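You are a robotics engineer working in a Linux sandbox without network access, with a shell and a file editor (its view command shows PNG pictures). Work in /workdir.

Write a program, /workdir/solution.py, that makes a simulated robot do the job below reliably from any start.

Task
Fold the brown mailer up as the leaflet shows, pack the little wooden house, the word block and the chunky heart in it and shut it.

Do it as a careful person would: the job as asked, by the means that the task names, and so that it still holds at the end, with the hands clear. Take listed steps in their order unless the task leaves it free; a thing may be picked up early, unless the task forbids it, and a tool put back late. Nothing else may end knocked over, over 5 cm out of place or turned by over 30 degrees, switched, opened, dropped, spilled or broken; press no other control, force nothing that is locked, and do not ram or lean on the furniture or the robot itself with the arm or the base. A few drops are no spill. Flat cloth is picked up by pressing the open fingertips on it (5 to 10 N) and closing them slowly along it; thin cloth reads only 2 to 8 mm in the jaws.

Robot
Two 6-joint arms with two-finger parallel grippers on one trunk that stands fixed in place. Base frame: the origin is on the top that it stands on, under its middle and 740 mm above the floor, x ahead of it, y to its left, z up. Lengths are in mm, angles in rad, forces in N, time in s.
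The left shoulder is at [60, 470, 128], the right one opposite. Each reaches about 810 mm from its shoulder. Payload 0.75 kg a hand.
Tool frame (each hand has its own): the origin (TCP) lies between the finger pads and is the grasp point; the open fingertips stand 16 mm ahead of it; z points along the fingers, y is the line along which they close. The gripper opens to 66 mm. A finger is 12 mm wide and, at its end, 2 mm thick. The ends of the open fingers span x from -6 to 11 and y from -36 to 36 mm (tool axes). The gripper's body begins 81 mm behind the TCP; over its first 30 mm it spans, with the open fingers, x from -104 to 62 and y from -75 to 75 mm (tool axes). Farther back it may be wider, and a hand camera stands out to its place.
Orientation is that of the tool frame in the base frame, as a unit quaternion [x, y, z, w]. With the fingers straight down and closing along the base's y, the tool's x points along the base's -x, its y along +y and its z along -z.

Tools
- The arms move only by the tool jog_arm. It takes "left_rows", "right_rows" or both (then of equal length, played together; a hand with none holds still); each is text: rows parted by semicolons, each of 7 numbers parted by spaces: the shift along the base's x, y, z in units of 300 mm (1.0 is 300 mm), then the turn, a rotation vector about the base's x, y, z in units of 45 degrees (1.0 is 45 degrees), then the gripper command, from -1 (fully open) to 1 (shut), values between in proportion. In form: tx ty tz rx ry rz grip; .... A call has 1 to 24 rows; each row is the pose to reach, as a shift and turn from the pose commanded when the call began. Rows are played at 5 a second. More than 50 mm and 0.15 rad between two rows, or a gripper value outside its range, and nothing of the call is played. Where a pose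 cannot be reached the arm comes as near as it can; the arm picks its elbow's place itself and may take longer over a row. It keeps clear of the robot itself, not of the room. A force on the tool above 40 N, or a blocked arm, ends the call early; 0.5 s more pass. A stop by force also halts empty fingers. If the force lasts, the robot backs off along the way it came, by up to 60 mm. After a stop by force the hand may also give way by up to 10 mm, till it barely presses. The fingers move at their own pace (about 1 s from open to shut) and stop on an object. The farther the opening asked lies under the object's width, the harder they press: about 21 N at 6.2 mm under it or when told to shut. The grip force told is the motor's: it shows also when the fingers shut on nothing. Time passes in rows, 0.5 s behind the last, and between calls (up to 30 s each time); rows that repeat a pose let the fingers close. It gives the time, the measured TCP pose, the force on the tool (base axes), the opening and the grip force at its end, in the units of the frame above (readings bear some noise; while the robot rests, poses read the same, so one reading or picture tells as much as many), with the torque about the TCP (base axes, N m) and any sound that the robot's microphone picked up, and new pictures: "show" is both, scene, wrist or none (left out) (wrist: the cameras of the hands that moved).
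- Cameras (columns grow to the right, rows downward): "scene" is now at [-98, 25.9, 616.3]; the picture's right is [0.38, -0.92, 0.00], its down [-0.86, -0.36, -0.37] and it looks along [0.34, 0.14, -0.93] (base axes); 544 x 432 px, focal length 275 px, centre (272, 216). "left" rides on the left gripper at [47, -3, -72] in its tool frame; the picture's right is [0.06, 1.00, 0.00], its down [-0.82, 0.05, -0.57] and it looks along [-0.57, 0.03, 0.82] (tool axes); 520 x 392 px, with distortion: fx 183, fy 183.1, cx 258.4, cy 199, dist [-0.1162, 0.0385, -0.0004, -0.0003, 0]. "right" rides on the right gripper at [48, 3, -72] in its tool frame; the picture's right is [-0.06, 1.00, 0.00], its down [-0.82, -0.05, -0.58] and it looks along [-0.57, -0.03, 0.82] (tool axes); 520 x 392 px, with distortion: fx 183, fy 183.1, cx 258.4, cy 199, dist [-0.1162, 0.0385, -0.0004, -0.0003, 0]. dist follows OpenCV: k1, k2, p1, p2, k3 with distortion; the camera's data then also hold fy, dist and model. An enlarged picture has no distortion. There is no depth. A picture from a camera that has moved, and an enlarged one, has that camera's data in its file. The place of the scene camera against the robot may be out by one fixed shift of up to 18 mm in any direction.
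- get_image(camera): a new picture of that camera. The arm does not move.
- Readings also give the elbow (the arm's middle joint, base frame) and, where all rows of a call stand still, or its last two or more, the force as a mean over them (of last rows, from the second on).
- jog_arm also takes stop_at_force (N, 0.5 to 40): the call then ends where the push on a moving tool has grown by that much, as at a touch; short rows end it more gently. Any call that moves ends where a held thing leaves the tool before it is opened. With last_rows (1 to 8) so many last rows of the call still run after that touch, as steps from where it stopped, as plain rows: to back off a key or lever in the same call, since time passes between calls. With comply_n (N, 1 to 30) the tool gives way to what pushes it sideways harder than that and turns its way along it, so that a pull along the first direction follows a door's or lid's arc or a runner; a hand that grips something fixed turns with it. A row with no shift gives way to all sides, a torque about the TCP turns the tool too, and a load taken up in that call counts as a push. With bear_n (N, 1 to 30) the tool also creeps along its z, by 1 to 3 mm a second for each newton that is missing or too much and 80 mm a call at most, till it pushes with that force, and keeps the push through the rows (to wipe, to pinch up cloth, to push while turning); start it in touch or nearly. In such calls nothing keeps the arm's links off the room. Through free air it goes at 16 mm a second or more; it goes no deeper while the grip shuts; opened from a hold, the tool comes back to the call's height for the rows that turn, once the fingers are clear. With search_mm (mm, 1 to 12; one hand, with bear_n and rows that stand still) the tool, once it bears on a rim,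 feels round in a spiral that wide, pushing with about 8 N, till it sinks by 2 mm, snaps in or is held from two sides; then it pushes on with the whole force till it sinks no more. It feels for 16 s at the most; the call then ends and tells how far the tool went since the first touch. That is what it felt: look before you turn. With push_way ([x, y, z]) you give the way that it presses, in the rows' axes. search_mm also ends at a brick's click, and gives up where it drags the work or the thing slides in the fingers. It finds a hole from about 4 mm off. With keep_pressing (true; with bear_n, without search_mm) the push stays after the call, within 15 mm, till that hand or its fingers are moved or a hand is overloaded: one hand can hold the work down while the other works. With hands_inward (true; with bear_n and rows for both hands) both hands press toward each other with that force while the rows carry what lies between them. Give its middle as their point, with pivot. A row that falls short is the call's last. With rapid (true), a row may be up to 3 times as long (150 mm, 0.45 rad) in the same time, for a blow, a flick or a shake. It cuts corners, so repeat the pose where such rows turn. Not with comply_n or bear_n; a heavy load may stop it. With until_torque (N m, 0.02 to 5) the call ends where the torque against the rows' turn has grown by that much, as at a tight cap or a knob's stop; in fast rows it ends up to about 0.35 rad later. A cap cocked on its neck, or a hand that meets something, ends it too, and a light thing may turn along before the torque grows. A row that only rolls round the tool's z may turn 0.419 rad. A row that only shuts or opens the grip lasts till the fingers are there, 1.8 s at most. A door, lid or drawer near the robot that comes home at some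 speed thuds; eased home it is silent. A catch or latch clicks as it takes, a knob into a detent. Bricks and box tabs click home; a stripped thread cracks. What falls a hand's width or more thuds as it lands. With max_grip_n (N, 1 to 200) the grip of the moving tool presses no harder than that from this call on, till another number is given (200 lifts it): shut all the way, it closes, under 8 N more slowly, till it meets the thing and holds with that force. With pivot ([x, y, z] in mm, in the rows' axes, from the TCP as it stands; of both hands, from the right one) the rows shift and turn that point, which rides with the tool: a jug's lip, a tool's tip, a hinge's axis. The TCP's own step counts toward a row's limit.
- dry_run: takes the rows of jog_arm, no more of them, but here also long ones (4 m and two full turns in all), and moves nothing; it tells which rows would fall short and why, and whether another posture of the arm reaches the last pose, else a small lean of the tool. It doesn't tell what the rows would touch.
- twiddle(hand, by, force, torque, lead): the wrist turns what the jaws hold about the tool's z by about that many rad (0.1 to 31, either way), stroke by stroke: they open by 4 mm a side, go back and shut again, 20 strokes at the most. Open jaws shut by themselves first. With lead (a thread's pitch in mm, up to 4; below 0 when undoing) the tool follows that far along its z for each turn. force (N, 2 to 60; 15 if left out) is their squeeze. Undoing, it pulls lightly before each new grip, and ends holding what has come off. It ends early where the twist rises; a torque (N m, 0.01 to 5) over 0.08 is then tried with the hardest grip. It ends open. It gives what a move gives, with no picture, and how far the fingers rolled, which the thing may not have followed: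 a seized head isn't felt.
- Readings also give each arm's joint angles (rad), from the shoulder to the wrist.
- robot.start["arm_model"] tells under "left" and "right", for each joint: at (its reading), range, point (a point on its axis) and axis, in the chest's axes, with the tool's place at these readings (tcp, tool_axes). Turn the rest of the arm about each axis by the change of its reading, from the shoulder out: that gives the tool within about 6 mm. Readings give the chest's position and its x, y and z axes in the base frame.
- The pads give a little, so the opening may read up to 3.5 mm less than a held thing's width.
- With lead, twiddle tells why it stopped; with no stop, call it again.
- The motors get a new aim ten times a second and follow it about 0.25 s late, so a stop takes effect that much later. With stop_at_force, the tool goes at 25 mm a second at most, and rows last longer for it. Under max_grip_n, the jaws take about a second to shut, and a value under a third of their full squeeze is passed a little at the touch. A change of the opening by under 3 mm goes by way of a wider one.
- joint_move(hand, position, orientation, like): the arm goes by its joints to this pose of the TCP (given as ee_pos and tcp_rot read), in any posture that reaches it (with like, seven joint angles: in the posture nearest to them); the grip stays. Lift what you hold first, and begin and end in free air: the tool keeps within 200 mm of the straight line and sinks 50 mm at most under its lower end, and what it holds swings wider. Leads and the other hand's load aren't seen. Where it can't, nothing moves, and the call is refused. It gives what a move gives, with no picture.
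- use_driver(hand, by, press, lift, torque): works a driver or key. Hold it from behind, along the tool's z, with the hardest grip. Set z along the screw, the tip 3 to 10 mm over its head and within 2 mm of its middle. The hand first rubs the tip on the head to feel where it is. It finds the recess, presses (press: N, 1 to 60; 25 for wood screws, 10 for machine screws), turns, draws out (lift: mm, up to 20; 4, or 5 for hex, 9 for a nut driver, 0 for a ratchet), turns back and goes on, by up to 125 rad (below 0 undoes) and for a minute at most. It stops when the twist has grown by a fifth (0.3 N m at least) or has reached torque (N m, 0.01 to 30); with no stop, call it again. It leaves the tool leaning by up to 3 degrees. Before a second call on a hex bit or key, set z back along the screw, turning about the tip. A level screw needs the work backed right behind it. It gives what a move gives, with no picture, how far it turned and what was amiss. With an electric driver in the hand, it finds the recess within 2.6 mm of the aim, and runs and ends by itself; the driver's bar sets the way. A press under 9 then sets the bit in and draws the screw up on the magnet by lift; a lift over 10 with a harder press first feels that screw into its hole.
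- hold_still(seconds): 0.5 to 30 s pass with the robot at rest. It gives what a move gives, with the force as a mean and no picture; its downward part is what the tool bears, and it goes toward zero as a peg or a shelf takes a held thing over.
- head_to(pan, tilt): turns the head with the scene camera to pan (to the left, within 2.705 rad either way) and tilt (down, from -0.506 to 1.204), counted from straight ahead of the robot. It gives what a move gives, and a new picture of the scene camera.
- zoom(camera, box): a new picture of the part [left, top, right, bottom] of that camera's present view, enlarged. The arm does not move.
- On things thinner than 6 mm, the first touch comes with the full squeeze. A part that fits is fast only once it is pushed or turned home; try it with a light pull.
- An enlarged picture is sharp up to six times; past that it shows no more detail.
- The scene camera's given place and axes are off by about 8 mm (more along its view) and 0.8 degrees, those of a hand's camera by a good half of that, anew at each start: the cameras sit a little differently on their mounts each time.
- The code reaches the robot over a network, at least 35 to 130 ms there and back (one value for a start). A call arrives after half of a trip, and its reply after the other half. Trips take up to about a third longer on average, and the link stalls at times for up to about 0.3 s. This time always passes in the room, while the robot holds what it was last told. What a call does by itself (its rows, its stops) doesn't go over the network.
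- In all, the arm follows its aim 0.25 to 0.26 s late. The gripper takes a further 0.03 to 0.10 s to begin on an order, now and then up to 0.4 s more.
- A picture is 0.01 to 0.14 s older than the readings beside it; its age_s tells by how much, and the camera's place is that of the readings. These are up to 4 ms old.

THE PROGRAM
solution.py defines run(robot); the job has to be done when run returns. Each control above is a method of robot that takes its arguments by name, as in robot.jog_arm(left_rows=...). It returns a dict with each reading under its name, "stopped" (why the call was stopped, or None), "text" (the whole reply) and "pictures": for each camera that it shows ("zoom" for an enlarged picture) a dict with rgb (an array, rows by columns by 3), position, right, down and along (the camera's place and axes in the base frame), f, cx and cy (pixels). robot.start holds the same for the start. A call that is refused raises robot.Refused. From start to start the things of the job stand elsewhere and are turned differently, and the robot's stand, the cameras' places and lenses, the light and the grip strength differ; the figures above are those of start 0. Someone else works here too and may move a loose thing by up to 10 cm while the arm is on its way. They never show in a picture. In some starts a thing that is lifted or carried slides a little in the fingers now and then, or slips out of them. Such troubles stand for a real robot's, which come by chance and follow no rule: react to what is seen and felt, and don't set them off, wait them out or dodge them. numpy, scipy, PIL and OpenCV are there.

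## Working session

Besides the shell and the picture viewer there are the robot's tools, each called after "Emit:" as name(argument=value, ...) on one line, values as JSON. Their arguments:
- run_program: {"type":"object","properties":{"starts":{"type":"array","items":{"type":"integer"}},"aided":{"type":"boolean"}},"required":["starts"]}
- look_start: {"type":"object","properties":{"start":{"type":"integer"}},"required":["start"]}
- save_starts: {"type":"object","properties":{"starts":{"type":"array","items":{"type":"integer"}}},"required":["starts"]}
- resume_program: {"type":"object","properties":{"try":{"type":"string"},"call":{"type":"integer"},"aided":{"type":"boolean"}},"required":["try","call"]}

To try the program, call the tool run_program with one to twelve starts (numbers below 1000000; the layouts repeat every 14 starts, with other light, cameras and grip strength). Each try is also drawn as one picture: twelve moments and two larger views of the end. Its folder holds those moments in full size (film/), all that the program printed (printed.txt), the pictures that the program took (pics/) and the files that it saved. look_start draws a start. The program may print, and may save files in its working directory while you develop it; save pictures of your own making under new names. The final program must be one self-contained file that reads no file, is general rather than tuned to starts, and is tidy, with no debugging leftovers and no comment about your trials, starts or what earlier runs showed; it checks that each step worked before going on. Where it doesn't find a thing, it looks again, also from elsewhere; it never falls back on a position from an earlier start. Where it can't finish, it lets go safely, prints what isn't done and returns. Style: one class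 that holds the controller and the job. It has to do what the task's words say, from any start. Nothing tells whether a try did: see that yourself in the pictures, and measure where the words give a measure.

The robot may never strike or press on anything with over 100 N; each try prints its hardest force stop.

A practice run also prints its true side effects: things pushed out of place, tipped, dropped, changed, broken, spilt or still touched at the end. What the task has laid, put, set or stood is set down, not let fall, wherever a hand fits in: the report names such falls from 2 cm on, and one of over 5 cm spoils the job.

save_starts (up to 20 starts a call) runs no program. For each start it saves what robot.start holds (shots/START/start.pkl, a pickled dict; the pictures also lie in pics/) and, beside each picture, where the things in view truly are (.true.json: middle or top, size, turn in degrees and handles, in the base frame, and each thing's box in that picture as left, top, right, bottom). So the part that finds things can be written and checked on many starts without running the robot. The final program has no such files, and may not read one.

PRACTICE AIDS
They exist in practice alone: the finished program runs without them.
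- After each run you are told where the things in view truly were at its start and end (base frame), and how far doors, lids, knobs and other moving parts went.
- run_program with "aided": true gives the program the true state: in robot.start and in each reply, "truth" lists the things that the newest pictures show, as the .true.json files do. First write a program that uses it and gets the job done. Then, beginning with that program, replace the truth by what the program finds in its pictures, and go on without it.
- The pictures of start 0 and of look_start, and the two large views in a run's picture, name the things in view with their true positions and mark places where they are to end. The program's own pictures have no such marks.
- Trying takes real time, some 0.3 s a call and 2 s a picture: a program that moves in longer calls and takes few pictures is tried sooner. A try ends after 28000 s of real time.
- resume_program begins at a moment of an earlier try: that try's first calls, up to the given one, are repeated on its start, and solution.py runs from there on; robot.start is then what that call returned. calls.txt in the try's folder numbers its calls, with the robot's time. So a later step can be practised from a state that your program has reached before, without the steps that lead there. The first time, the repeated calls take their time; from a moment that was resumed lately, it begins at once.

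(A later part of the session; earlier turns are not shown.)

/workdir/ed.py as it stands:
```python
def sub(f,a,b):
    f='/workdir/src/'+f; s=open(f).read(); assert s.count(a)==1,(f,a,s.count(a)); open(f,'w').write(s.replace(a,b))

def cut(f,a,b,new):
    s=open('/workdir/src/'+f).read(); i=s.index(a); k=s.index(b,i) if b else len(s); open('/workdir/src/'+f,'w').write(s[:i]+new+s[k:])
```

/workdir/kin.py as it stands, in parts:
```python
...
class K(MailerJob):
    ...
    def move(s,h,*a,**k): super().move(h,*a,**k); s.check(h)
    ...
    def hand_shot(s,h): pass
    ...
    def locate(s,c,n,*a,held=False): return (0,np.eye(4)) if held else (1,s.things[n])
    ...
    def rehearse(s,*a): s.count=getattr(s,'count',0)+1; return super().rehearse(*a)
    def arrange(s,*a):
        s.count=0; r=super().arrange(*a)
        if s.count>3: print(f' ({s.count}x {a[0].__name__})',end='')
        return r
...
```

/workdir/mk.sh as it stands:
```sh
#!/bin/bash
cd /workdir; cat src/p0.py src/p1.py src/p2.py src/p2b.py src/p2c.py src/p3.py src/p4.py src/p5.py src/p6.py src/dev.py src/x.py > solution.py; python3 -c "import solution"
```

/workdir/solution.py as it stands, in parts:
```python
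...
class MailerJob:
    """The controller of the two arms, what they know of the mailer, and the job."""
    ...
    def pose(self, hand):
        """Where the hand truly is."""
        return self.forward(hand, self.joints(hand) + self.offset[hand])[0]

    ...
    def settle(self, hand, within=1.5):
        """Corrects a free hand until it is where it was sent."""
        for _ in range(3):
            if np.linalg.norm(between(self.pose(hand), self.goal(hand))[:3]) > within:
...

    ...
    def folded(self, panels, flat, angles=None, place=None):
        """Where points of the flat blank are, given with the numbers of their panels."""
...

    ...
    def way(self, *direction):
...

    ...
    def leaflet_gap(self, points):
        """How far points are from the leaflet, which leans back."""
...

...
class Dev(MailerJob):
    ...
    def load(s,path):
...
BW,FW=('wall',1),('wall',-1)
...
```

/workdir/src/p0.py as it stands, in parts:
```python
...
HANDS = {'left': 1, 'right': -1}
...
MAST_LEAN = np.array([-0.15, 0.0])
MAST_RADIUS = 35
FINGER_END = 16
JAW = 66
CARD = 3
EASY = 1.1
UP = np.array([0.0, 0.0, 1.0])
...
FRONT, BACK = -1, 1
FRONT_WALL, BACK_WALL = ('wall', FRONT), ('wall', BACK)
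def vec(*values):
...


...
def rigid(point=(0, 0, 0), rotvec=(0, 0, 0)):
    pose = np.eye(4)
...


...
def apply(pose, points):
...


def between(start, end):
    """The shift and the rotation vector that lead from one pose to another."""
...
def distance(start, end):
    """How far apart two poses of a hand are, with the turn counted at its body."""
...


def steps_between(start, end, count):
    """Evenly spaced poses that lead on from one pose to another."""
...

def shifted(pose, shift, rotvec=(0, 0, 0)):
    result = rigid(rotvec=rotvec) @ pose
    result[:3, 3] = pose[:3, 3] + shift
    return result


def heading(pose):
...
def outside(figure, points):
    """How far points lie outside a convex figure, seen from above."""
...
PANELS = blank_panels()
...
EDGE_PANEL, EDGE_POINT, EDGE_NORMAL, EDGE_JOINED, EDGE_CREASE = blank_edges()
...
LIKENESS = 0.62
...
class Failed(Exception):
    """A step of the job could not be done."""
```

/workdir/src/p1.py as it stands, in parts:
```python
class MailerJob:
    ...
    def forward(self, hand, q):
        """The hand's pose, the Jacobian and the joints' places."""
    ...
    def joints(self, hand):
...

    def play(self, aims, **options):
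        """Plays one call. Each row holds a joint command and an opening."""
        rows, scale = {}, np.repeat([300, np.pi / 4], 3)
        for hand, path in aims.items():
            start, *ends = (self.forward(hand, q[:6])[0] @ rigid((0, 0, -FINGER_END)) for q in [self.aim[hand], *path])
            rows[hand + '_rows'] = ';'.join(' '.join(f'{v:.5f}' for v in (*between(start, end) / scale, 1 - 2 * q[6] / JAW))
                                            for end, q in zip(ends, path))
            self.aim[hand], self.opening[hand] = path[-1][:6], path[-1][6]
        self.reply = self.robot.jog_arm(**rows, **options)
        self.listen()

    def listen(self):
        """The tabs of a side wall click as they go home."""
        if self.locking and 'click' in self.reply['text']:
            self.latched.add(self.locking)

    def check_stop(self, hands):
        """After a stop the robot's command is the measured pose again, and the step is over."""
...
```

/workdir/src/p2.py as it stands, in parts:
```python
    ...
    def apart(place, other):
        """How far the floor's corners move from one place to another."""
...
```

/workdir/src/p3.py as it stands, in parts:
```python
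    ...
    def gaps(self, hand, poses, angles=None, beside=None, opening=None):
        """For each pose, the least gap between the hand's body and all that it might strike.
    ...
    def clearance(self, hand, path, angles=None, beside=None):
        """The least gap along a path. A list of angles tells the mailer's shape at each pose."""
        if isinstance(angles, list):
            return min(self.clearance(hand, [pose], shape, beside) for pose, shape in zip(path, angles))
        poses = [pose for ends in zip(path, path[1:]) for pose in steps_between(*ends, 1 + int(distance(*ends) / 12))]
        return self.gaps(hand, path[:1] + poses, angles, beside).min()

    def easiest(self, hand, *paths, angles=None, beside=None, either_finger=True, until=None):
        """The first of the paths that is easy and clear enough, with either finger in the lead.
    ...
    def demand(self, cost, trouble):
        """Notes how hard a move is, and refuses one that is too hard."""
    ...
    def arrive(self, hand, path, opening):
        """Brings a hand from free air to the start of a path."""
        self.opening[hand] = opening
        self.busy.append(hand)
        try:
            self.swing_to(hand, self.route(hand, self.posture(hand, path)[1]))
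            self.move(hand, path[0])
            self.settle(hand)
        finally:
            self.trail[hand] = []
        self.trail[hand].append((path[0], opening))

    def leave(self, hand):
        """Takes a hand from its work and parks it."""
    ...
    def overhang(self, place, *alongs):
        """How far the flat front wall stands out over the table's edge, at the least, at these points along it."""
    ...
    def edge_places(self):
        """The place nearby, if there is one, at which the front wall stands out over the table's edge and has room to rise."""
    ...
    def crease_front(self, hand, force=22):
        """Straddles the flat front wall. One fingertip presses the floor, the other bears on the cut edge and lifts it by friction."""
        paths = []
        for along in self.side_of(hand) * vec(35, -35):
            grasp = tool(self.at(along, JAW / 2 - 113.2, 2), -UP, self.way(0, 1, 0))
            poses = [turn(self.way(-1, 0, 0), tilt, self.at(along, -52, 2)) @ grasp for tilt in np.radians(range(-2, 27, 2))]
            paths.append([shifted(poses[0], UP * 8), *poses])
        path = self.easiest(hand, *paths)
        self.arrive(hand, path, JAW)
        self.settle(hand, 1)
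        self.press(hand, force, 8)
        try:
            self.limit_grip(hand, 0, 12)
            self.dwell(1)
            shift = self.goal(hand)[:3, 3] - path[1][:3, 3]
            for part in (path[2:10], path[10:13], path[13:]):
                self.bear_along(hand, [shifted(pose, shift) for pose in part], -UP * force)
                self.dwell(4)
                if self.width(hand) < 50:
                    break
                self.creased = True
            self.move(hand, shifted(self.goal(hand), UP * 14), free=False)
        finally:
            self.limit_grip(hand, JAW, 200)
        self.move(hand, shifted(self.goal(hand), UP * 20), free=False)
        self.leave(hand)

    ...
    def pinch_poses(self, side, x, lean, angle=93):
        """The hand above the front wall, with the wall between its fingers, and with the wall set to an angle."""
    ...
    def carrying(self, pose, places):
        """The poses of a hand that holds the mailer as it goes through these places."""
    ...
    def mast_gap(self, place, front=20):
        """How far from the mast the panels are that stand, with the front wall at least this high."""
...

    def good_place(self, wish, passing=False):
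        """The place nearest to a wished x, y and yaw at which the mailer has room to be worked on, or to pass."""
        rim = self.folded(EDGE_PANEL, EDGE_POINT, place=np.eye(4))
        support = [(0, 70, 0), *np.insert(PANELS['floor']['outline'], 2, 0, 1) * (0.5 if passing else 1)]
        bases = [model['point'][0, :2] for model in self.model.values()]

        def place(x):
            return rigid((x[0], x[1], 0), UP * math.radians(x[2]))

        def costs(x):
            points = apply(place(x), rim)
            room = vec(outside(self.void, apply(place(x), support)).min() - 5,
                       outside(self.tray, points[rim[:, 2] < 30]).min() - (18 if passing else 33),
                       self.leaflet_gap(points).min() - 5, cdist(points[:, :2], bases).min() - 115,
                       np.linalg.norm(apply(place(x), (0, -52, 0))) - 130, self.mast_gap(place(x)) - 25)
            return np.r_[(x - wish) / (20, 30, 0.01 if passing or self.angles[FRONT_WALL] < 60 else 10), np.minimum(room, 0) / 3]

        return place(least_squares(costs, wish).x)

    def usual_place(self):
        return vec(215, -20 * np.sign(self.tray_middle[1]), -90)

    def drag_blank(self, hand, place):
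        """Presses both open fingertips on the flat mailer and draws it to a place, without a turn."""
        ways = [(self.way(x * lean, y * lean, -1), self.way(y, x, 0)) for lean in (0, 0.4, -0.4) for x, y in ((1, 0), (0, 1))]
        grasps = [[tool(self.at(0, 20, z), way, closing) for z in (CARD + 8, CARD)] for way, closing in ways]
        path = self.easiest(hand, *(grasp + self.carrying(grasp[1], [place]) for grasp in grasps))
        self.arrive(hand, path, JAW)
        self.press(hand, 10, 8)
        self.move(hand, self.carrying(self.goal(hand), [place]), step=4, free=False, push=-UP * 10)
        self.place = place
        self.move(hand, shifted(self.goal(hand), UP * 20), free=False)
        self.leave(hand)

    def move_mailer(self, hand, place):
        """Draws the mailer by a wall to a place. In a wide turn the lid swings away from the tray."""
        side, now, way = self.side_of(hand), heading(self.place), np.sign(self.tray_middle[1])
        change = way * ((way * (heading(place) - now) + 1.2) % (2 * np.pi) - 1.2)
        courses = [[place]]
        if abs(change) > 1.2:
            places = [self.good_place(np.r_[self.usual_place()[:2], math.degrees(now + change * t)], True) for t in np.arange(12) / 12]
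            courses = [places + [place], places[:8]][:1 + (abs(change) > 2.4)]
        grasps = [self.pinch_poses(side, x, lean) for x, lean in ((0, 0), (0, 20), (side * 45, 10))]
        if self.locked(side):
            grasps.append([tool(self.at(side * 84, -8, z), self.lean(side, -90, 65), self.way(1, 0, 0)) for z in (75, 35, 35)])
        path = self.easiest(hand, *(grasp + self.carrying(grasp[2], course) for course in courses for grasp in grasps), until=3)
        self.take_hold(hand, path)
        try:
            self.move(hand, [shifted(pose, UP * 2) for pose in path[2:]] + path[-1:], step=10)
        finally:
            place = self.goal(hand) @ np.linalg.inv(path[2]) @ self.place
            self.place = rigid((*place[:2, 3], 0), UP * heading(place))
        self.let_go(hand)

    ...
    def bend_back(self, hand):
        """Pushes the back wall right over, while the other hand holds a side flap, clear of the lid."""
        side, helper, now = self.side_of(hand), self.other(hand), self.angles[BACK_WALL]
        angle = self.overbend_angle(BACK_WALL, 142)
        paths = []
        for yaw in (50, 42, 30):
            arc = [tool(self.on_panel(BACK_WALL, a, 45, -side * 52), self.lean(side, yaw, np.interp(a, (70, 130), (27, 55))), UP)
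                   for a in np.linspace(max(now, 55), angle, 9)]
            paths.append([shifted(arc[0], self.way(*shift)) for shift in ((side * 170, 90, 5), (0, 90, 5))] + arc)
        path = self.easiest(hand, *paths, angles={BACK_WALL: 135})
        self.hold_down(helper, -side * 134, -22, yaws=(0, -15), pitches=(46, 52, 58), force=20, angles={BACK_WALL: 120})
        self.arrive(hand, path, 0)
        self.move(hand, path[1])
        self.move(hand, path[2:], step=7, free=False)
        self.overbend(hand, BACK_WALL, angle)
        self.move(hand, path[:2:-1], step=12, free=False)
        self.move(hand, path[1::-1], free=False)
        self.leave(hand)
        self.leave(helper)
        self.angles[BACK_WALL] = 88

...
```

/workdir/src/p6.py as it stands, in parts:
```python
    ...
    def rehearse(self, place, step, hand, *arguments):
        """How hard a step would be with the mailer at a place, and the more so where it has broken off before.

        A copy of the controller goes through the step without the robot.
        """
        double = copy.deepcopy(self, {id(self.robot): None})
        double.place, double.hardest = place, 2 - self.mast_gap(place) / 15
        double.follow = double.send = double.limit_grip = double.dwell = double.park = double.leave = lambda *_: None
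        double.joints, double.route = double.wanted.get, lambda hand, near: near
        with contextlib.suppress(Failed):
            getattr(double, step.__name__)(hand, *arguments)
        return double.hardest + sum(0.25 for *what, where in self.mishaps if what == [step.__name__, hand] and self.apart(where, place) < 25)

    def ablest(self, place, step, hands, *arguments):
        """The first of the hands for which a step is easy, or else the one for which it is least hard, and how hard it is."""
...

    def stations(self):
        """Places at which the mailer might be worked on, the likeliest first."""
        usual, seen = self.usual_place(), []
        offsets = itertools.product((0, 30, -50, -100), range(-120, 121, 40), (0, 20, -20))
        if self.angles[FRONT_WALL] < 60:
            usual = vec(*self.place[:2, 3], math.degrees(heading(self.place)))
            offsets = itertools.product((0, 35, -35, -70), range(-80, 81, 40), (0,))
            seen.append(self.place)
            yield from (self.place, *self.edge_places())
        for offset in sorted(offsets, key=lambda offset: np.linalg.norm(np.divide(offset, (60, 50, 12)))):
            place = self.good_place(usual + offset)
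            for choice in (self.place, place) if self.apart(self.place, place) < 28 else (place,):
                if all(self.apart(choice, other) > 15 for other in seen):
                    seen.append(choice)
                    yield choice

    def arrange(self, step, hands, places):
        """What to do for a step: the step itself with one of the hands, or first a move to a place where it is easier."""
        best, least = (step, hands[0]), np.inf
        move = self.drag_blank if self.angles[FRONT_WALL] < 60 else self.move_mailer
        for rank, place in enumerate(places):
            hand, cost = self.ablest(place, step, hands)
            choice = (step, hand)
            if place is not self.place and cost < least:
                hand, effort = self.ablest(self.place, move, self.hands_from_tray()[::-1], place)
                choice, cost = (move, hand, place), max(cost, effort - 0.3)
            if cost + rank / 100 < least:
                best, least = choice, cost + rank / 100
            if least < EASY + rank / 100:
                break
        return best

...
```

```bash
cd /workdir
cat > e_.py <<'EOF'
from ed import sub,cut
cut('p3.py','    def good_place(','    def usual_place(','''    def room(self, place):
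        """How far the mailer at a place is from the tray, the leaflet, the arms' bases and the mast."""
        rim = self.folded(EDGE_PANEL, EDGE_POINT, place=place)
        bases = [model['point'][0, :2] for model in self.model.values()]
        return vec(outside(self.tray, rim[rim[:, 2] < 30]).min(), self.leaflet_gap(rim).min(),
                   cdist(rim[:, :2], bases).min() - BASE_RADIUS, self.mast_gap(place))

    def demand_room(self, course):
        """On its way through these places, the mailer may not come much nearer to anything than at both ends."""
        course = [self.place, *course]
        rooms = np.array([self.room(place) for place in course[:1] + in_steps(course, 12)])
        self.demand((np.minimum(rooms[[0, -1]].min(0), 12) - rooms).max() / 10, 'the mailer has no room to pass')

    def good_place(self, wish, passing=False, start=None):
        """The place nearest to a wished x, y and yaw at which the mailer has room to be worked on, or to pass."""
        support = [(0, 70, 0), *np.insert(PANELS['floor']['outline'], 2, 0, 1) * (0.5 if passing else 1)]
        leeway = (20, 30, 0.01 if passing or self.angles[FRONT_WALL] < 60 else 10)

        def place(x):
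            return rigid((x[0], x[1], 0), UP * math.radians(x[2]))

        def costs(x):
            spare = np.r_[self.room(place(x)) - (22 if passing else 33, 5, 10, 25), outside(self.void, apply(place(x), support)).min() - 5,
                          np.linalg.norm(apply(place(x), (0, -52, 0))) - 130]
            return np.r_[(x - wish) / leeway, np.minimum(spare, 0) / 3]

        return place(least_squares(costs, wish if start is None else np.r_[start[:2, 3], wish[2]]).x)

''')
sub('p3.py','''        path = self.easiest(hand, *(grasp + self.carrying(grasp[1], [place]) for grasp in grasps))
''','''        self.demand_room([place])
        path = self.easiest(hand, *(grasp + self.carrying(grasp[1], [place]) for grasp in grasps))
''')
cut('p3.py','        courses = [[place]]','        grasps = [self.pinch_poses(side, x, lean) for x, lean in ((0, 0)','''        course = [self.place]
        for share in np.arange(1, 18) / 18 if abs(change) > 1.2 else ():
            wish = np.r_[self.usual_place()[:2], math.degrees(now + change * share)]
            wish[:2] += (self.place[:2, 3] - wish[:2]) * max(0, 1 - 3 * share)
            course.append(self.good_place(wish, True, course[-1]))
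        courses = [course[1:] + [place], course[1:12]][:1 + (abs(change) > 2.4)]
        self.demand_room(courses[0])
''')
sub('p3.py','''        poses = [pose for ends in zip(path, path[1:]) for pose in steps_between(*ends, 1 + int(distance(*ends) / 12))]
        return self.gaps(hand, path[:1] + poses, angles, beside).min()''','''        return self.gaps(hand, path[:1] + in_steps(path, 12), angles, beside).min()''')
sub('p0.py','''def shifted(pose''','''def in_steps(path, size):
    """Poses that lead on along a path in steps no larger than this."""
    return [pose for ends in zip(path, path[1:]) for pose in steps_between(*ends, 1 + int(distance(*ends) / size))]


def shifted(pose''')
sub('p0.py','MAST_RADIUS = 35\n','MAST_RADIUS = 35\nBASE_RADIUS = 105\n')
sub('p3.py','''lifts it by friction."""
        paths = []''','''lifts it by friction."""
        self.demand(0 if self.overhang(self.place, 0) < -10 else 2, 'the front wall does not lie on the table')
        paths = []''')
sub('p3.py','''            paths.append([shifted(arc[0], self.way(*shift)) for shift in ((side * 170, 90, 5), (0, 90, 5))] + arc)
        path = self.easiest(hand, *paths, angles={BACK_WALL: 135})
''','''            paths.append([shifted(arc[0], self.way(side * x, 90, 5)) for x in np.linspace(170, 0, 12)] + arc)
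        path = self.easiest(hand, *paths, angles=[{}] * 12 + [{BACK_WALL: 135}] * 9)
        path = path[:1] + path[11:]
''')
sub('p6.py','''place, 2 - self.mast_gap(place) / 15''','''place, 0''')
sub('p6.py','''        move = self.drag_blank if self.angles[FRONT_WALL] < 60 else self.move_mailer
        for rank, place in enumerate(places):
            hand, cost = self.ablest(place, step, hands)
            choice = (step, hand)
''','''        move, wanted_gap = (self.drag_blank, 0) if self.angles[FRONT_WALL] < 60 else (self.move_mailer, 14)
        for rank, place in enumerate(places):
            hand, cost = self.ablest(place, step, hands)
            choice, cost = (step, hand), max(cost, EASY + (wanted_gap - self.mast_gap(place)) / 15)
''')
sub('p5.py','''        self.settle(hand)
        self.move(hand, path[1], step=6)
''','''        self.settle(hand)
        score, seen = self.locate(self.hand_shot(hand), name, pose[:3, 3], 110)
        if score > LIKENESS and np.linalg.norm(seen[:3, 3] - pose[:3, 3]) > 9:
            raise Failed(f'the {name} has been moved')
        self.move(hand, path[1], step=6)
''')
EOF
python3 e_.py && ./mk.sh && cat > t_.py <<'EOF'
import pickle,numpy as np, solution as S
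from solution import *
d,n,truth=pickle.load(open('runs/069_start64/ck/101.pkl','rb'))
j=MailerJob.__new__(MailerJob); j.__dict__.update(d); j.robot=None
def dr(course):
    P=[j.place]+course
    for a,b in zip(P,P[1:]): print(b[:2,3].round(),round(np.degrees(heading(b))),np.min([j.room(x) for x in steps_between(a,b,6)],0).round())
    raise SystemExit
j.demand_room=dr; j.move_mailer('right',rigid((202,-61,0),UP*np.radians(-92)))
EOF
python3 t_.py; (OMP_NUM_THREADS=1 python3 kin.py 13 0 1 2 3 4 5 6 > k1.txt 2>&1 & OMP_NUM_THREADS=1 python3 kin.py 10 7 8 9 11 12 > k2.txt 2>&1; wait); cat k1.txt k2.txt | sed 's/\[fold_back_ear[^]]*\]//g'
```

```text
[194. -55.] 76 [ 22.  39. 116.   8.]
[194. -50.] 88 [ 21.  39. 120.  25.]
[201. -56.] 99 [ 22.  42. 124.  19.]
[214. -52.] 110 [ 21.  62. 131.  27.]
[214. -41.] 122 [ 21.  87. 127.  53.]
[215. -22.] 133 [ 21.  91. 122.  83.]
[215. -20.] 144 [ 25.  86. 107. 110.]
[215. -20.] 155 [ 51.  86. 105. 114.]
[215. -20.] 167 [ 83.  86. 108.  85.]
[215. -20.] 178 [115.  86. 105.  59.]
[215. -20.] -171 [111.  89. 108.  39.]
[215. -20.] -160 [ 90. 100. 128.  31.]
[215. -20.] -148 [ 72. 116. 149.  31.]
[215. -20.] -137 [ 50. 139. 167.  43.]
[215. -20.] -126 [ 26. 166. 159.  66.]
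[208. -52.] -115 [ 15. 198. 128.  94.]
[204. -55.] -103 [ 21. 202. 123. 116.]
[202. -61.] -92 [ 23. 171. 116. 109.]
13 : (4x bend_front) dr->(220,-62,108) <route bend_front:r r 6> (5x raise_back) mr->(205,-82,-105)   ml->(207,-20,-90)
0 : (4x bend_front) dr->(251,-43,81) mr->(215,-20,-90)  
1 : (4x bend_front) dr->(299,-113,86) <route bend_front:r r 5> mr->(215,-20,-90)  
2 : (4x bend_front) dr->(295,-42,91) [bend_front:r l 0.4/5 p0b1hand] mr->(214,-33,-91)  
3 : (4x bend_front) dr->(205,-125,101) mr->(199,-54,-89)   mr->(199,-20,-90)
4 : (4x bend_front) dr->(296,-47,83) <route bend_front:r r 6> mr->(214,-40,-88)  
5 : (4x bend_front) dr->(335,-11,60) mr->(215,-20,-172) mr->(215,-20,-90)  
6 : (4x bend_front) dr->(252,-33,95) [bend_front:r l 0.5/5 p0b1hand] mr->(215,-20,-90)  
10 : (4x crease_front) dl->(131,155,-86) (5x raise_back) ml->(163,12,-43) (5x raise_back) (42x bend_back) ml->(128,101,-94) (41x bend_back) [bend_back:r r 0.7/4 p9b3w+] [bend_back:r l 1.0/3 p0b3w-] ml->(215,42,-88)  
7 : (4x bend_front) dr->(209,-144,78) mr->(202,-30,-91)  
8 : (4x bend_front) dr->(221,-74,67) mr->(215,-20,-170) mr->(202,-63,-91)   mr->(202,-20,-90)
9 : (4x bend_front) dr->(338,-36,124) mr->(211,-84,-93)   mr->(215,-20,-90)
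11 : (4x bend_front) dr->(281,-116,66) mr->(223,-75,-94)   mr->(215,-20,-90) [pack:c l 0.7/5 p10b0FW]
12 : (4x bend_front) dr->(215,-74,107) <route bend_front:r r 6> mr->(203,-65,-90)   mr->(203,-20,-90)
```

```bash
cd /workdir && cat > t_.py <<'EOF'
import sys,numpy as np
from kin import *
j=K(10); j.angles.update({FRONT_WALL:87,('ear',1,FRONT):-13,('ear',-1,FRONT):-13})
step=sys.argv[1]
if step=='bend_back': j.angles[BACK_WALL]=54
seen=[]
for yaw in (-150,-135,-120,-105,-90,-75,-60,-45,-30):
    out=[]
    for x in (130,170,210):
        for y in (-40,20,80):
            p=j.good_place(vec(x,y,yaw),True)
            if any(j.apart(p,o)<14 for o in seen): continue
            seen.append(p); r=j.room(p)
            if (r-(20,3,5,14)).min()<-3: continue
            out.append(f"({p[0,3]:.0f},{p[1,3]:.0f}) "+'/'.join(f'{min(9,j.rehearse(p,getattr(j,step),h)):.1f}' for h in HANDS))
    print(step,yaw,*out,flush=True)
EOF
(OMP_NUM_THREADS=1 python3 t_.py bend_back > k1.txt 2>&1 & OMP_NUM_THREADS=1 python3 t_.py raise_back > k2.txt 2>&1; wait); cat k1.txt k2.txt
```

```text
bend_back -150 (155,-49) 4.1/9.0 (118,65) 4.6/1.3 (132,75) 5.8/1.3 (171,-44) 5.4/9.0 (182,62) 9.0/1.3 (170,80) 9.0/1.3 (190,-43) 5.3/9.0
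bend_back -135 (166,-36) 8.7/1.3 (163,-7) 9.0/1.3 (127,110) 9.0/1.3 (176,2) 9.0/1.3 (176,98) 9.0/1.3 (198,-24) 9.0/1.3 (205,19) 9.0/1.3 (201,79) 9.0/1.3
bend_back -120 (165,18) 9.0/1.3 (159,35) 9.0/1.3 (182,76) 9.0/1.3 (210,22) 9.0/1.7 (210,80) 9.0/1.8
bend_back -105 (171,33) 9.0/1.8 (156,61) 9.0/1.3 (145,76) 8.8/1.3 (170,80) 9.0/1.8 (209,34) 9.0/4.0 (210,80) 9.0/4.5
bend_back -90 (177,31) 5.5/2.9 (164,64) 4.4/1.8 (137,98) 1.8/1.8 (170,80) 5.0/2.5 (209,32) 8.9/6.3 (210,80) 9.0/9.0
bend_back -75 (178,34) 1.8/9.0 (141,106) 1.1/9.0 (170,80) 1.8/9.0 (209,35) 5.0/9.0 (210,80) 5.5/9.0
bend_back -60 (174,26) 0.9/9.0 (145,108) 0.6/9.0 (170,80) 0.9/9.0 (209,27) 2.9/9.0 (210,80) 3.4/9.0
bend_back -45 (163,6) 0.6/9.0 (148,104) 0.9/9.0 (170,20) 0.6/9.0 (170,80) 1.6/9.0 (209,6) 1.0/9.0 (210,20) 1.2/9.0 (210,80) 1.6/9.0
bend_back -30 (155,49) 9.0/9.0 (146,95) 9.0/9.0 (202,-29) 1.0/9.0 (175,42) 9.0/9.0 (170,80) 9.0/9.0 (194,27) 9.0/9.0 (191,77) 9.0/9.0
raise_back -150 (128,75) 7.2/9.0 (169,77) 9.0/9.0
raise_back -135 (127,110) 4.7/9.0 (169,103) 9.0/9.0
raise_back -120
raise_back -105
raise_back -90 (123,106) 2.2/0.7
raise_back -75 (121,120) 9.0/0.8
raise_back -60 (126,127) 9.0/0.9
raise_back -45 (161,7) 0.7/2.3 (148,104) 9.0/4.2
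raise_back -30 (155,49) 0.7/8.9 (146,95) 1.7/8.2 (175,42) 0.8/9.0 (170,80) 1.6/9.0
```

```bash
cd /workdir && cat > e_.py <<'EOF'
from ed import sub,cut
cut('p6.py','    def stations(self):','    def arrange(','''    def stations(self):
        """Places at which the mailer might be worked on, the likeliest first."""
        here = vec(*self.place[:2, 3], math.degrees(heading(self.place)))
        usual, seen = self.usual_place(), []
        offsets = itertools.product((0, 30, -50, -100), range(-120, 121, 40), (0, 20, -20))
        if self.angles[FRONT_WALL] < 60:
            usual, offsets = here, itertools.product((0, 35, -35, -70), range(-80, 81, 40), (0,))
            seen.append(self.place)
            yield from (self.place, *self.edge_places())
        for offset in sorted(offsets, key=lambda offset: np.linalg.norm(np.divide(offset, (60, 50, 12)))):
            place = self.good_place(usual + offset)
            stay = self.apart(self.place, place) < 28 or len(seen) > 2 and abs(here[2] - usual[2]) < 55
            for choice in (self.place, place) if stay else (place,):
                if all(self.apart(choice, other) > 15 for other in seen):
                    seen.append(choice)
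                    yield choice

''')
cut('p1.py','    def play(self','    def listen(','''    def play(self, aims, **options):
        """Plays one call. Each row holds a joint command and an opening."""
        rows, scale = {}, np.repeat([300, np.pi / 4], 3)
        for hand, path in aims.items():
            start, *ends = (self.forward(hand, q[:6])[0] @ rigid((0, 0, -FINGER_END)) for q in [self.aim[hand], *path])
            values = [(*between(start, end) / scale, 1 - 2 * q[6] / JAW) for end, q in zip(ends, path)]
            rows[hand + '_rows'] = ';'.join(' '.join(f'{value:.5f}' for value in row) for row in values)
        try:
            self.reply = self.robot.jog_arm(**rows, **options)
        except self.robot.Refused as refusal:
            self.wanted.update({hand: self.joints(hand) for hand in aims})
            raise Failed('a move was refused') from refusal
        for hand, path in aims.items():
            self.aim[hand], self.opening[hand] = path[-1][:6], path[-1][6]
        self.listen()

''')
EOF
python3 e_.py && ./mk.sh && OMP_NUM_THREADS=1 python3 kin.py 10 13 | sed 's/\[fold_back_ear[^]]*\]//g'; for f in p0 p1 p2 p2b p2c p3 p4 p5 p6; do awk -v f=$f 'length>120{n++} length>130{m++} END{print f,n+0,m+0}' src/$f.py; done; python3 -m pyflakes --version; python3 -m black --version; python3 -m autopep8 --version; python3 -m yapf --version
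```

```text
10 : (4x crease_front) dl->(131,155,-86) (5x raise_back) ml->(163,12,-43) (5x raise_back) (9x bend_back) ml->(215,42,-88)  
13 : (4x bend_front) dr->(220,-62,108) <route bend_front:r r 6> (5x raise_back) mr->(205,-82,-105)   ml->(207,-20,-90)
p0 7 3
p1 4 2
p2 7 1
p2b 10 2
p2c 3 1
p3 27 9
p4 9 3
p5 6 1
p6 6 2
python3.13: No module named pyflakes
python3.13: No module named black
python3.13: No module named autopep8
python3.13: No module named yapf
```

```bash
cd /workdir; rm -rf src_bak_070; cp -r src src_bak_070
```

```text
(no output)
```

Emit:
run_program(starts=[10,24,38,52,80,64,78,61,67,65,57,82], aided=true)

```text
start 10: the program ran to its end; ended at 1706 s after 862 calls; force stops 0; side effects: none; picture: runs/070_start10/film.png
truly, at the start (base frame, mm): brown mailer middle [109.0, 121.0, 2.0], turned -86.0 degrees; little wooden house middle [258.0, -273.0, 13.0], turned 176.0 degrees; brown mailer inside top [113.0, 122.0, 3.0], turned -86.0 degrees; word block middle [178.0, -276.0, 13.0], turned 87.0 degrees; chunky heart middle [338.0, -269.0, 13.0], turned 100.0 degrees; brown mailer right lid wing middle [276.0, 32.0, 2.0], turned to 0.0 degrees (shut 90.0, open 0.0); brown mailer right back ear middle [196.0, 16.0, 2.0], turned to 0.0 degrees (shut 90.0, open 0.0); brown mailer lid middle [269.0, 132.0, 2.0], turned to -0.0 degrees (shut 90.0, open 0.0); brown mailer tuck flap middle [345.0, 137.0, 2.0], turned to -0.0 degrees (shut 90.0, open 0.0); mailer leaflet middle [497.0, 102.0, 133.0], turned -86.0 degrees; brown mailer back wall middle [190.0, 127.0, 2.0], turned to -0.0 degrees (shut 90.0, open 0.0); brown mailer right wall top middle [119.0, -30.0, 2.0], turned to 0.0 degrees (shut 90.0, open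 0.0); brown mailer right outer wall middle [117.0, 2.0, 2.0], turned to -0.0 degrees (shut 90.0, open 0.0); brown mailer right inner wall middle [121.0, -61.0, 2.0], turned to 0.0 degrees (shut 90.0, open 0.0); brown mailer left lid wing middle [263.0, 232.0, 2.0], turned to 0.0 degrees (shut 90.0, open 0.0); brown mailer right front ear middle [37.0, 6.0, 2.0], turned to -0.0 degrees (shut 90.0, open 0.0)
truly, at the end (base frame, mm): brown mailer middle [206.0, 21.0, 2.0], turned -89.0 degrees; little wooden house middle [217.0, 71.0, 11.0], turned -89.0 degrees; brown mailer inside top [210.0, 22.0, 3.0], turned -89.0 degrees; word block middle [222.0, -34.0, 11.0], turned -175.0 degrees; chunky heart middle [203.0, 17.0, 11.0], turned -178.0 degrees; order tray middle [258.0, -273.0, 8.0], turned 92.0 degrees; brown mailer left wall top middle [204.0, 109.0, 58.0], turned to 93.9 degrees (shut 90.0, open 0.0); brown mailer left back ear middle [233.0, 110.0, 28.0], turned to 89.5 degrees (shut 90.0, open 0.0); brown mailer left outer wall middle [204.0, 113.0, 30.0], turned to 89.5 degrees (shut 90.0, open 0.0); brown mailer left inner wall middle [204.0, 105.0, 30.0], turned to 85.3 degrees (shut 90.0, open 0.0); brown mailer left lid wing middle [205.0, 101.0, 36.0], turned to 91.2 degrees (shut 90.0, open 0.0); brown mailer left front ear middle [174.0, 108.0, 29.0], turned to 89.4 degrees (shut 90.0, open 0.0); brown mailer right wall top middle [208.0, -66.0, 58.0], turned to 94.1 degrees (shut 90.0, open 0.0); brown mailer right outer wall middle [208.0, -70.0, 30.0], turned to 89.5 degrees (shut 90.0, open 0.0); brown mailer right back ear middle [237.0, -65.0, 28.0], turned to 89.5 degrees (shut 90.0, open 0.0); brown mailer right inner wall middle [208.0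, -62.0, 30.0], turned to 85.2 degrees (shut 90.0, open 0.0)
truly, parts that move: brown mailer right lid wing turns from 90 (shut) to 0 (open) degrees: 0 at the start, 0 to 144.8 on the way, 88.9 at the end; brown mailer right back ear turns from 90 (shut) to 0 (open) degrees: 0 at the start, -24.5 to 150 on the way, 89.5 at the end; brown mailer lid turns from 90 (shut) to 0 (open) degrees: -0 at the start, -4.2 to 91.3 on the way, 91.2 at the end; brown mailer tuck flap turns from 90 (shut) to 0 (open) degrees: -0 at the start, -0 to 119.6 on the way, 88.3 at the end; brown mailer back wall turns from 90 (shut) to 0 (open) degrees: -0 at the start, -0 to 146.8 on the way, 91.3 at the end; brown mailer right wall top turns from 90 (shut) to 0 (open) degrees: 0 at the start, 0 to 98.7 on the way, 94.1 at the end; brown mailer right outer wall turns from 90 (shut) to 0 (open) degrees: -0 at the start, -0 to 90.5 on the way, 89.5 at the end; brown mailer right inner wall turns from 90 (shut) to 0 (open) degrees: 0 at the start, 0 to 104.5 on the way, 85.2 at the end
pack broke off: the word block has been moved
The mailer is folded, packed and shut.

start 24: the program ran to its end; ended at 1532 s after 763 calls; force stops 0; side effects: none; picture: runs/070_start24/film.png
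truly, at the start (base frame, mm): brown mailer middle [109.0, 121.0, 2.0], turned -86.0 degrees; little wooden house middle [258.0, -273.0, 13.0], turned 176.0 degrees; brown mailer inside top [113.0, 122.0, 3.0], turned -86.0 degrees; word block middle [178.0, -276.0, 13.0], turned 87.0 degrees; chunky heart middle [338.0, -269.0, 13.0], turned 100.0 degrees; mailer leaflet middle [497.0, 102.0, 133.0], turned -86.0 degrees; brown mailer right lid wing middle [276.0, 32.0, 2.0], turned to 0.0 degrees (shut 90.0, open 0.0); brown mailer tuck flap middle [345.0, 137.0, 2.0], turned to -0.0 degrees (shut 90.0, open 0.0); brown mailer lid middle [269.0, 132.0, 2.0], turned to -0.0 degrees (shut 90.0, open 0.0); brown mailer right back ear middle [196.0, 16.0, 2.0], turned to 0.0 degrees (shut 90.0, open 0.0); brown mailer back wall middle [190.0, 127.0, 2.0], turned to -0.0 degrees (shut 90.0, open 0.0); order tray middle [258.0, -273.0, 8.0], turned 92.0 degrees; brown mailer left lid wing middle [263.0, 232.0, 2.0], turned to 0.0 degrees (shut 90.0, open 0.0); brown mailer right outer wall middle [117.0, 2.0, 2.0], turned to -0.0 degrees (shut 90.0, open 0.0); brown mailer right wall top middle [119.0, -30.0, 2.0], turned to 0.0 degrees (shut 90.0, open 0.0); brown mailer right inner wall middle [121.0, -61.0, 2.0], turned to 0.0 degrees (shut 90.0, open 0.0)
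truly, at the end (base frame, mm): brown mailer middle [200.0, 16.0, 2.0], turned -90.0 degrees; little wooden house middle [214.0, 65.0, 11.0], turned -90.0 degrees; brown mailer inside top [204.0, 16.0, 3.0], turned -90.0 degrees; word block middle [213.0, -34.0, 11.0], turned 178.0 degrees; chunky heart middle [199.0, 18.0, 11.0], turned -173.0 degrees; order tray middle [258.0, -273.0, 8.0], turned 92.0 degrees; brown mailer left wall top middle [200.0, 103.0, 59.0], turned to 87.3 degrees (shut 90.0, open 0.0); brown mailer left back ear middle [229.0, 103.0, 28.0], turned to 89.5 degrees (shut 90.0, open 0.0); brown mailer left outer wall middle [200.0, 107.0, 30.0], turned to 89.5 degrees (shut 90.0, open 0.0); brown mailer left inner wall middle [200.0, 100.0, 31.0], turned to 92.0 degrees (shut 90.0, open 0.0); brown mailer left lid wing middle [201.0, 95.0, 36.0], turned to 90.5 degrees (shut 90.0, open 0.0); brown mailer right wall top middle [201.0, -72.0, 59.0], turned to 86.2 degrees (shut 90.0, open 0.0); brown mailer right back ear middle [230.0, -72.0, 28.0], turned to 89.5 degrees (shut 90.0, open 0.0); brown mailer right outer wall middle [201.0, -75.0, 30.0], turned to 89.5 degrees (shut 90.0, open 0.0); brown mailer right inner wall middle [201.0, -68.0, 31.0], turned to 93.1 degrees (shut 90.0, open 0.0); brown mailer right lid wing middle [202.0, -64.0, 35.0], turned to 88.9 degrees (shut 90.0, open 0.0)
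truly, parts that move: brown mailer right lid wing turns from 90 (shut) to 0 (open) degrees: 0 at the start, -1.5 to 151.2 on the way, 88.9 at the end; brown mailer tuck flap turns from 90 (shut) to 0 (open) degrees: -0 at the start, -0 to 127.7 on the way, 88.3 at the end; brown mailer lid turns from 90 (shut) to 0 (open) degrees: -0 at the start, -3.3 to 91.3 on the way, 91.3 at the end; brown mailer right back ear turns from 90 (shut) to 0 (open) degrees: 0 at the start, -22.9 to 146.4 on the way, 89.5 at the end; brown mailer back wall turns from 90 (shut) to 0 (open) degrees: -0 at the start, -0 to 146.2 on the way, 91.3 at the end; brown mailer left lid wing turns from 90 (shut) to 0 (open) degrees: 0 at the start, 0 to 152.9 on the way, 90.5 at the end; brown mailer right outer wall turns from 90 (shut) to 0 (open) degrees: -0 at the start, -0 to 90.5 on the way, 89.5 at the end; brown mailer right wall top turns from 90 (shut) to 0 (open) degrees: 0 at the start, 0 to 99.4 on the way, 86.2 at the end
The mailer is folded, packed and shut.

start 38: the program ran to its end; ended at 1702 s after 796 calls; force stops 0; side effects: none; picture: runs/070_start38/film.png
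truly, at the start (base frame, mm): brown mailer middle [109.0, 121.0, 2.0], turned -86.0 degrees; little wooden house middle [258.0, -273.0, 13.0], turned 176.0 degrees; brown mailer inside top [113.0, 122.0, 3.0], turned -86.0 degrees; word block middle [178.0, -276.0, 13.0], turned 87.0 degrees; chunky heart middle [338.0, -269.0, 13.0], turned 100.0 degrees; brown mailer right lid wing middle [276.0, 32.0, 2.0], turned to 0.0 degrees (shut 90.0, open 0.0); brown mailer right back ear middle [196.0, 16.0, 2.0], turned to 0.0 degrees (shut 90.0, open 0.0); brown mailer lid middle [269.0, 132.0, 2.0], turned to -0.0 degrees (shut 90.0, open 0.0); brown mailer tuck flap middle [345.0, 137.0, 2.0], turned to -0.0 degrees (shut 90.0, open 0.0); mailer leaflet middle [497.0, 102.0, 133.0], turned -86.0 degrees; brown mailer back wall middle [190.0, 127.0, 2.0], turned to -0.0 degrees (shut 90.0, open 0.0); brown mailer right outer wall middle [117.0, 2.0, 2.0], turned to -0.0 degrees (shut 90.0, open 0.0); brown mailer right wall top middle [119.0, -30.0, 2.0], turned to 0.0 degrees (shut 90.0, open 0.0); brown mailer right inner wall middle [121.0, -61.0, 2.0], turned to 0.0 degrees (shut 90.0, open 0.0); brown mailer left lid wing middle [263.0, 232.0, 2.0], turned to 0.0 degrees (shut 90.0, open 0.0); brown mailer right front ear middle [37.0, 6.0, 2.0], turned to -0.0 degrees (shut 90.0, open 0.0)
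truly, at the end (base frame, mm): brown mailer middle [208.0, 22.0, 2.0], turned -86.0 degrees; little wooden house middle [217.0, 73.0, 11.0], turned -86.0 degrees; brown mailer inside top [212.0, 23.0, 3.0], turned -86.0 degrees; word block middle [224.0, -32.0, 11.0], turned -173.0 degrees; chunky heart middle [206.0, 18.0, 11.0], turned -177.0 degrees; order tray middle [258.0, -273.0, 8.0], turned 92.0 degrees; brown mailer left wall top middle [202.0, 110.0, 58.0], turned to 93.9 degrees (shut 90.0, open 0.0); brown mailer left back ear middle [231.0, 112.0, 28.0], turned to 89.5 degrees (shut 90.0, open 0.0); brown mailer left outer wall middle [202.0, 113.0, 30.0], turned to 89.5 degrees (shut 90.0, open 0.0); brown mailer left inner wall middle [202.0, 106.0, 30.0], turned to 85.4 degrees (shut 90.0, open 0.0); brown mailer left lid wing middle [203.0, 102.0, 36.0], turned to 90.1 degrees (shut 90.0, open 0.0); brown mailer right wall top middle [214.0, -65.0, 58.0], turned to 93.2 degrees (shut 90.0, open 0.0); brown mailer right outer wall middle [214.0, -68.0, 30.0], turned to 89.5 degrees (shut 90.0, open 0.0); brown mailer right back ear middle [243.0, -63.0, 28.0], turned to 89.5 degrees (shut 90.0, open 0.0); brown mailer right inner wall middle [213.0, -61.0, 30.0], turned to 86.1 degrees (shut 90.0, open 0.0); brown mailer right lid wing middle [214.0, -57.0, 35.0], turned to 88.9 degrees (shut 90.0, open 0.0)
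truly, parts that move: brown mailer right lid wing turns from 90 (shut) to 0 (open) degrees: 0 at the start, 0 to 147.2 on the way, 88.9 at the end; brown mailer right back ear turns from 90 (shut) to 0 (open) degrees: 0 at the start, -16.8 to 144.6 on the way, 89.5 at the end; brown mailer lid turns from 90 (shut) to 0 (open) degrees: -0 at the start, -9.4 to 91.3 on the way, 91.2 at the end; brown mailer tuck flap turns from 90 (shut) to 0 (open) degrees: -0 at the start, -0 to 118.6 on the way, 88.3 at the end; brown mailer back wall turns from 90 (shut) to 0 (open) degrees: -0 at the start, -0 to 143.7 on the way, 91.3 at the end; brown mailer right outer wall turns from 90 (shut) to 0 (open) degrees: -0 at the start, -0 to 90.5 on the way, 89.5 at the end; brown mailer right wall top turns from 90 (shut) to 0 (open) degrees: 0 at the start, 0 to 95.1 on the way, 93.2 at the end; brown mailer right inner wall turns from 90 (shut) to 0 (open) degrees: 0 at the start, 0 to 109.3 on the way, 86.1 at the end
bend_back broke off: a pose was out of reach
bend_back broke off: a pose was out of reach
The mailer is folded, packed and shut.

start 52: the program ran to its end; ended at 1677 s after 808 calls; force stops 0; side effects: none; picture: runs/070_start52/film.png
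truly, at the start (base frame, mm): brown mailer middle [109.0, 121.0, 2.0], turned -86.0 degrees; little wooden house middle [258.0, -273.0, 13.0], turned 176.0 degrees; brown mailer inside top [113.0, 122.0, 3.0], turned -86.0 degrees; word block middle [178.0, -276.0, 13.0], turned 87.0 degrees; chunky heart middle [338.0, -269.0, 13.0], turned 100.0 degrees; brown mailer right lid wing middle [276.0, 32.0, 2.0], turned to 0.0 degrees (shut 90.0, open 0.0); brown mailer right back ear middle [196.0, 16.0, 2.0], turned to 0.0 degrees (shut 90.0, open 0.0); brown mailer lid middle [269.0, 132.0, 2.0], turned to -0.0 degrees (shut 90.0, open 0.0); brown mailer tuck flap middle [345.0, 137.0, 2.0], turned to -0.0 degrees (shut 90.0, open 0.0); mailer leaflet middle [497.0, 102.0, 133.0], turned -86.0 degrees; brown mailer back wall middle [190.0, 127.0, 2.0], turned to -0.0 degrees (shut 90.0, open 0.0); brown mailer right outer wall middle [117.0, 2.0, 2.0], turned to -0.0 degrees (shut 90.0, open 0.0); brown mailer right wall top middle [119.0, -30.0, 2.0], turned to 0.0 degrees (shut 90.0, open 0.0); brown mailer right inner wall middle [121.0, -61.0, 2.0], turned to 0.0 degrees (shut 90.0, open 0.0); brown mailer left lid wing middle [263.0, 232.0, 2.0], turned to 0.0 degrees (shut 90.0, open 0.0); brown mailer left back ear middle [182.0, 237.0, 2.0], turned to 0.0 degrees (shut 90.0, open 0.0)
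truly, at the end (base frame, mm): brown mailer middle [215.0, 28.0, 2.0], turned -88.0 degrees; little wooden house middle [222.0, 72.0, 11.0], turned -89.0 degrees; brown mailer inside top [219.0, 28.0, 3.0], turned -88.0 degrees; word block middle [227.0, -18.0, 11.0], turned -179.0 degrees; chunky heart middle [210.0, 29.0, 11.0], turned -175.0 degrees; order tray middle [258.0, -273.0, 8.0], turned 92.0 degrees; brown mailer left wall top middle [212.0, 115.0, 58.0], turned to 93.9 degrees (shut 90.0, open 0.0); brown mailer left back ear middle [241.0, 116.0, 28.0], turned to 89.5 degrees (shut 90.0, open 0.0); brown mailer left outer wall middle [212.0, 119.0, 30.0], turned to 89.5 degrees (shut 90.0, open 0.0); brown mailer left inner wall middle [212.0, 111.0, 30.0], turned to 85.4 degrees (shut 90.0, open 0.0); brown mailer left lid wing middle [213.0, 106.0, 36.0], turned to 94.4 degrees (shut 90.0, open 0.0); brown mailer left front ear middle [182.0, 114.0, 29.0], turned to 89.4 degrees (shut 90.0, open 0.0); brown mailer right wall top middle [218.0, -60.0, 59.0], turned to 85.8 degrees (shut 90.0, open 0.0); brown mailer right outer wall middle [219.0, -63.0, 30.0], turned to 89.5 degrees (shut 90.0, open 0.0); brown mailer right back ear middle [247.0, -59.0, 28.0], turned to 89.5 degrees (shut 90.0, open 0.0); brown mailer right inner wall middle [218.0, -56.0, 31.0], turned to 93.5 degrees (shut 90.0, open 0.0)
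truly, parts that move: brown mailer right lid wing turns from 90 (shut) to 0 (open) degrees: 0 at the start, -0.6 to 143.5 on the way, 88.9 at the end; brown mailer right back ear turns from 90 (shut) to 0 (open) degrees: 0 at the start, -34.6 to 146 on the way, 89.5 at the end; brown mailer lid turns from 90 (shut) to 0 (open) degrees: -0 at the start, -4.6 to 91.3 on the way, 91.2 at the end; brown mailer tuck flap turns from 90 (shut) to 0 (open) degrees: -0 at the start, -5 to 117.6 on the way, 88.3 at the end; brown mailer back wall turns from 90 (shut) to 0 (open) degrees: -0 at the start, -0 to 149.9 on the way, 91.3 at the end; brown mailer right outer wall turns from 90 (shut) to 0 (open) degrees: -0 at the start, -0.1 to 90.5 on the way, 89.5 at the end; brown mailer right wall top turns from 90 (shut) to 0 (open) degrees: 0 at the start, 0 to 97.8 on the way, 85.8 at the end; brown mailer right inner wall turns from 90 (shut) to 0 (open) degrees: 0 at the start, 0 to 109.2 on the way, 93.5 at the end
crease_front broke off: a pose was out of reach
The mailer is folded, packed and shut.

start 80: the program ran to its end; ended at 1741 s after 830 calls; force stops 0; side effects: none; picture: runs/070_start80/film.png
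truly, at the start (base frame, mm): brown mailer middle [109.0, 121.0, 2.0], turned -86.0 degrees; little wooden house middle [258.0, -273.0, 13.0], turned 176.0 degrees; brown mailer inside top [113.0, 122.0, 3.0], turned -86.0 degrees; word block middle [178.0, -276.0, 13.0], turned 87.0 degrees; chunky heart middle [338.0, -269.0, 13.0], turned 100.0 degrees; brown mailer right lid wing middle [276.0, 32.0, 2.0], turned to 0.0 degrees (shut 90.0, open 0.0); brown mailer right back ear middle [196.0, 16.0, 2.0], turned to 0.0 degrees (shut 90.0, open 0.0); brown mailer lid middle [269.0, 132.0, 2.0], turned to -0.0 degrees (shut 90.0, open 0.0); brown mailer tuck flap middle [345.0, 137.0, 2.0], turned to -0.0 degrees (shut 90.0, open 0.0); mailer leaflet middle [497.0, 102.0, 133.0], turned -86.0 degrees; brown mailer back wall middle [190.0, 127.0, 2.0], turned to -0.0 degrees (shut 90.0, open 0.0); brown mailer right outer wall middle [117.0, 2.0, 2.0], turned to -0.0 degrees (shut 90.0, open 0.0); brown mailer right wall top middle [119.0, -30.0, 2.0], turned to 0.0 degrees (shut 90.0, open 0.0); order tray middle [258.0, -273.0, 8.0], turned 92.0 degrees; brown mailer right inner wall middle [121.0, -61.0, 2.0], turned to 0.0 degrees (shut 90.0, open 0.0); brown mailer left lid wing middle [263.0, 232.0, 2.0], turned to 0.0 degrees (shut 90.0, open 0.0)
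truly, at the end (base frame, mm): brown mailer middle [225.0, 16.0, 2.0], turned -82.0 degrees; little wooden house middle [228.0, 66.0, 11.0], turned -80.0 degrees; brown mailer inside top [229.0, 16.0, 3.0], turned -82.0 degrees; word block middle [242.0, -35.0, 11.0], turned -168.0 degrees; chunky heart middle [222.0, 12.0, 11.0], turned -170.0 degrees; order tray middle [258.0, -273.0, 8.0], turned 92.0 degrees; brown mailer left lid wing middle [247.0, 98.0, 108.0], turned to 92.1 degrees (shut 90.0, open 0.0); brown mailer left wall top middle [212.0, 102.0, 59.0], turned to 87.3 degrees (shut 90.0, open 0.0); brown mailer left back ear middle [245.0, 107.0, 31.0], turned to 89.4 degrees (shut 90.0, open 0.0); brown mailer right lid wing middle [270.0, -60.0, 108.0], turned to 84.5 degrees (shut 90.0, open 0.0); brown mailer left outer wall middle [212.0, 106.0, 30.0], turned to 89.5 degrees (shut 90.0, open 0.0); brown mailer left inner wall middle [213.0, 99.0, 31.0], turned to 92.0 degrees (shut 90.0, open 0.0); brown mailer right wall top middle [237.0, -71.0, 59.0], turned to 90.2 degrees (shut 90.0, open 0.0); brown mailer left front ear middle [183.0, 98.0, 29.0], turned to 89.4 degrees (shut 90.0, open 0.0); brown mailer right outer wall middle [238.0, -75.0, 30.0], turned to 89.5 degrees (shut 90.0, open 0.0); brown mailer right front ear middle [208.0, -75.0, 29.0], turned to 89.4 degrees (shut 90.0, open 0.0)
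truly, parts that move: brown mailer right lid wing turns from 90 (shut) to 0 (open) degrees: 0 at the start, 0 to 150.7 on the way, 84.5 at the end; brown mailer right back ear turns from 90 (shut) to 0 (open) degrees: 0 at the start, -24.7 to 144.9 on the way, 89.4 at the end; brown mailer lid turns from 90 (shut) to 0 (open) degrees: -0 at the start, -13.1 to 76.1 on the way, 11.1 at the end; brown mailer tuck flap turns from 90 (shut) to 0 (open) degrees: -0 at the start, -0 to 137.8 on the way, 78.4 at the end; brown mailer back wall turns from 90 (shut) to 0 (open) degrees: -0 at the start, -0 to 146.8 on the way, 83.8 at the end; brown mailer right outer wall turns from 90 (shut) to 0 (open) degrees: -0 at the start, -0 to 90.5 on the way, 89.5 at the end; brown mailer right wall top turns from 90 (shut) to 0 (open) degrees: 0 at the start, 0 to 98.2 on the way, 90.2 at the end; brown mailer right inner wall turns from 90 (shut) to 0 (open) degrees: 0 at the start, 0 to 108.7 on the way, 89.1 at the end
Stopped, as crease_tuck did not succeed. Not done: shut the lid.

start 64: the program ran to its end; ended at 1457 s after 722 calls; force stops 0; side effects: none; picture: runs/070_start64/film.png
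truly, at the start (base frame, mm): brown mailer middle [158.0, -74.0, 2.0], turned 67.0 degrees; little wooden house middle [119.0, 256.0, 13.0], turned 173.0 degrees; brown mailer inside top [154.0, -73.0, 3.0], turned 67.0 degrees; word block middle [39.0, 258.0, 13.0], turned 84.0 degrees; chunky heart middle [200.0, 254.0, 13.0], turned 97.0 degrees; order tray middle [119.0, 256.0, 8.0], turned 89.0 degrees; brown mailer right inner wall middle [228.0, 94.0, 2.0], turned to 0.0 degrees (shut 90.0, open 0.0); brown mailer left front ear middle [189.0, -207.0, 2.0], turned to -0.0 degrees (shut 90.0, open 0.0); brown mailer right wall top middle [216.0, 65.0, 2.0], turned to 0.0 degrees (shut 90.0, open 0.0); brown mailer left inner wall middle [88.0, -243.0, 2.0], turned to 0.0 degrees (shut 90.0, open 0.0); brown mailer right outer wall middle [204.0, 36.0, 2.0], turned to -0.0 degrees (shut 90.0, open 0.0); brown mailer left wall top middle [100.0, -214.0, 2.0], turned to 0.0 degrees (shut 90.0, open 0.0); brown mailer right back ear middle [127.0, 58.0, 2.0], turned to 0.0 degrees (shut 90.0, open 0.0); brown mailer front wall middle [233.0, -105.0, 2.0], turned to 0.0 degrees (shut 90.0, open 0.0); brown mailer left outer wall middle [112.0, -185.0, 2.0], turned to -0.0 degrees (shut 90.0, open 0.0)
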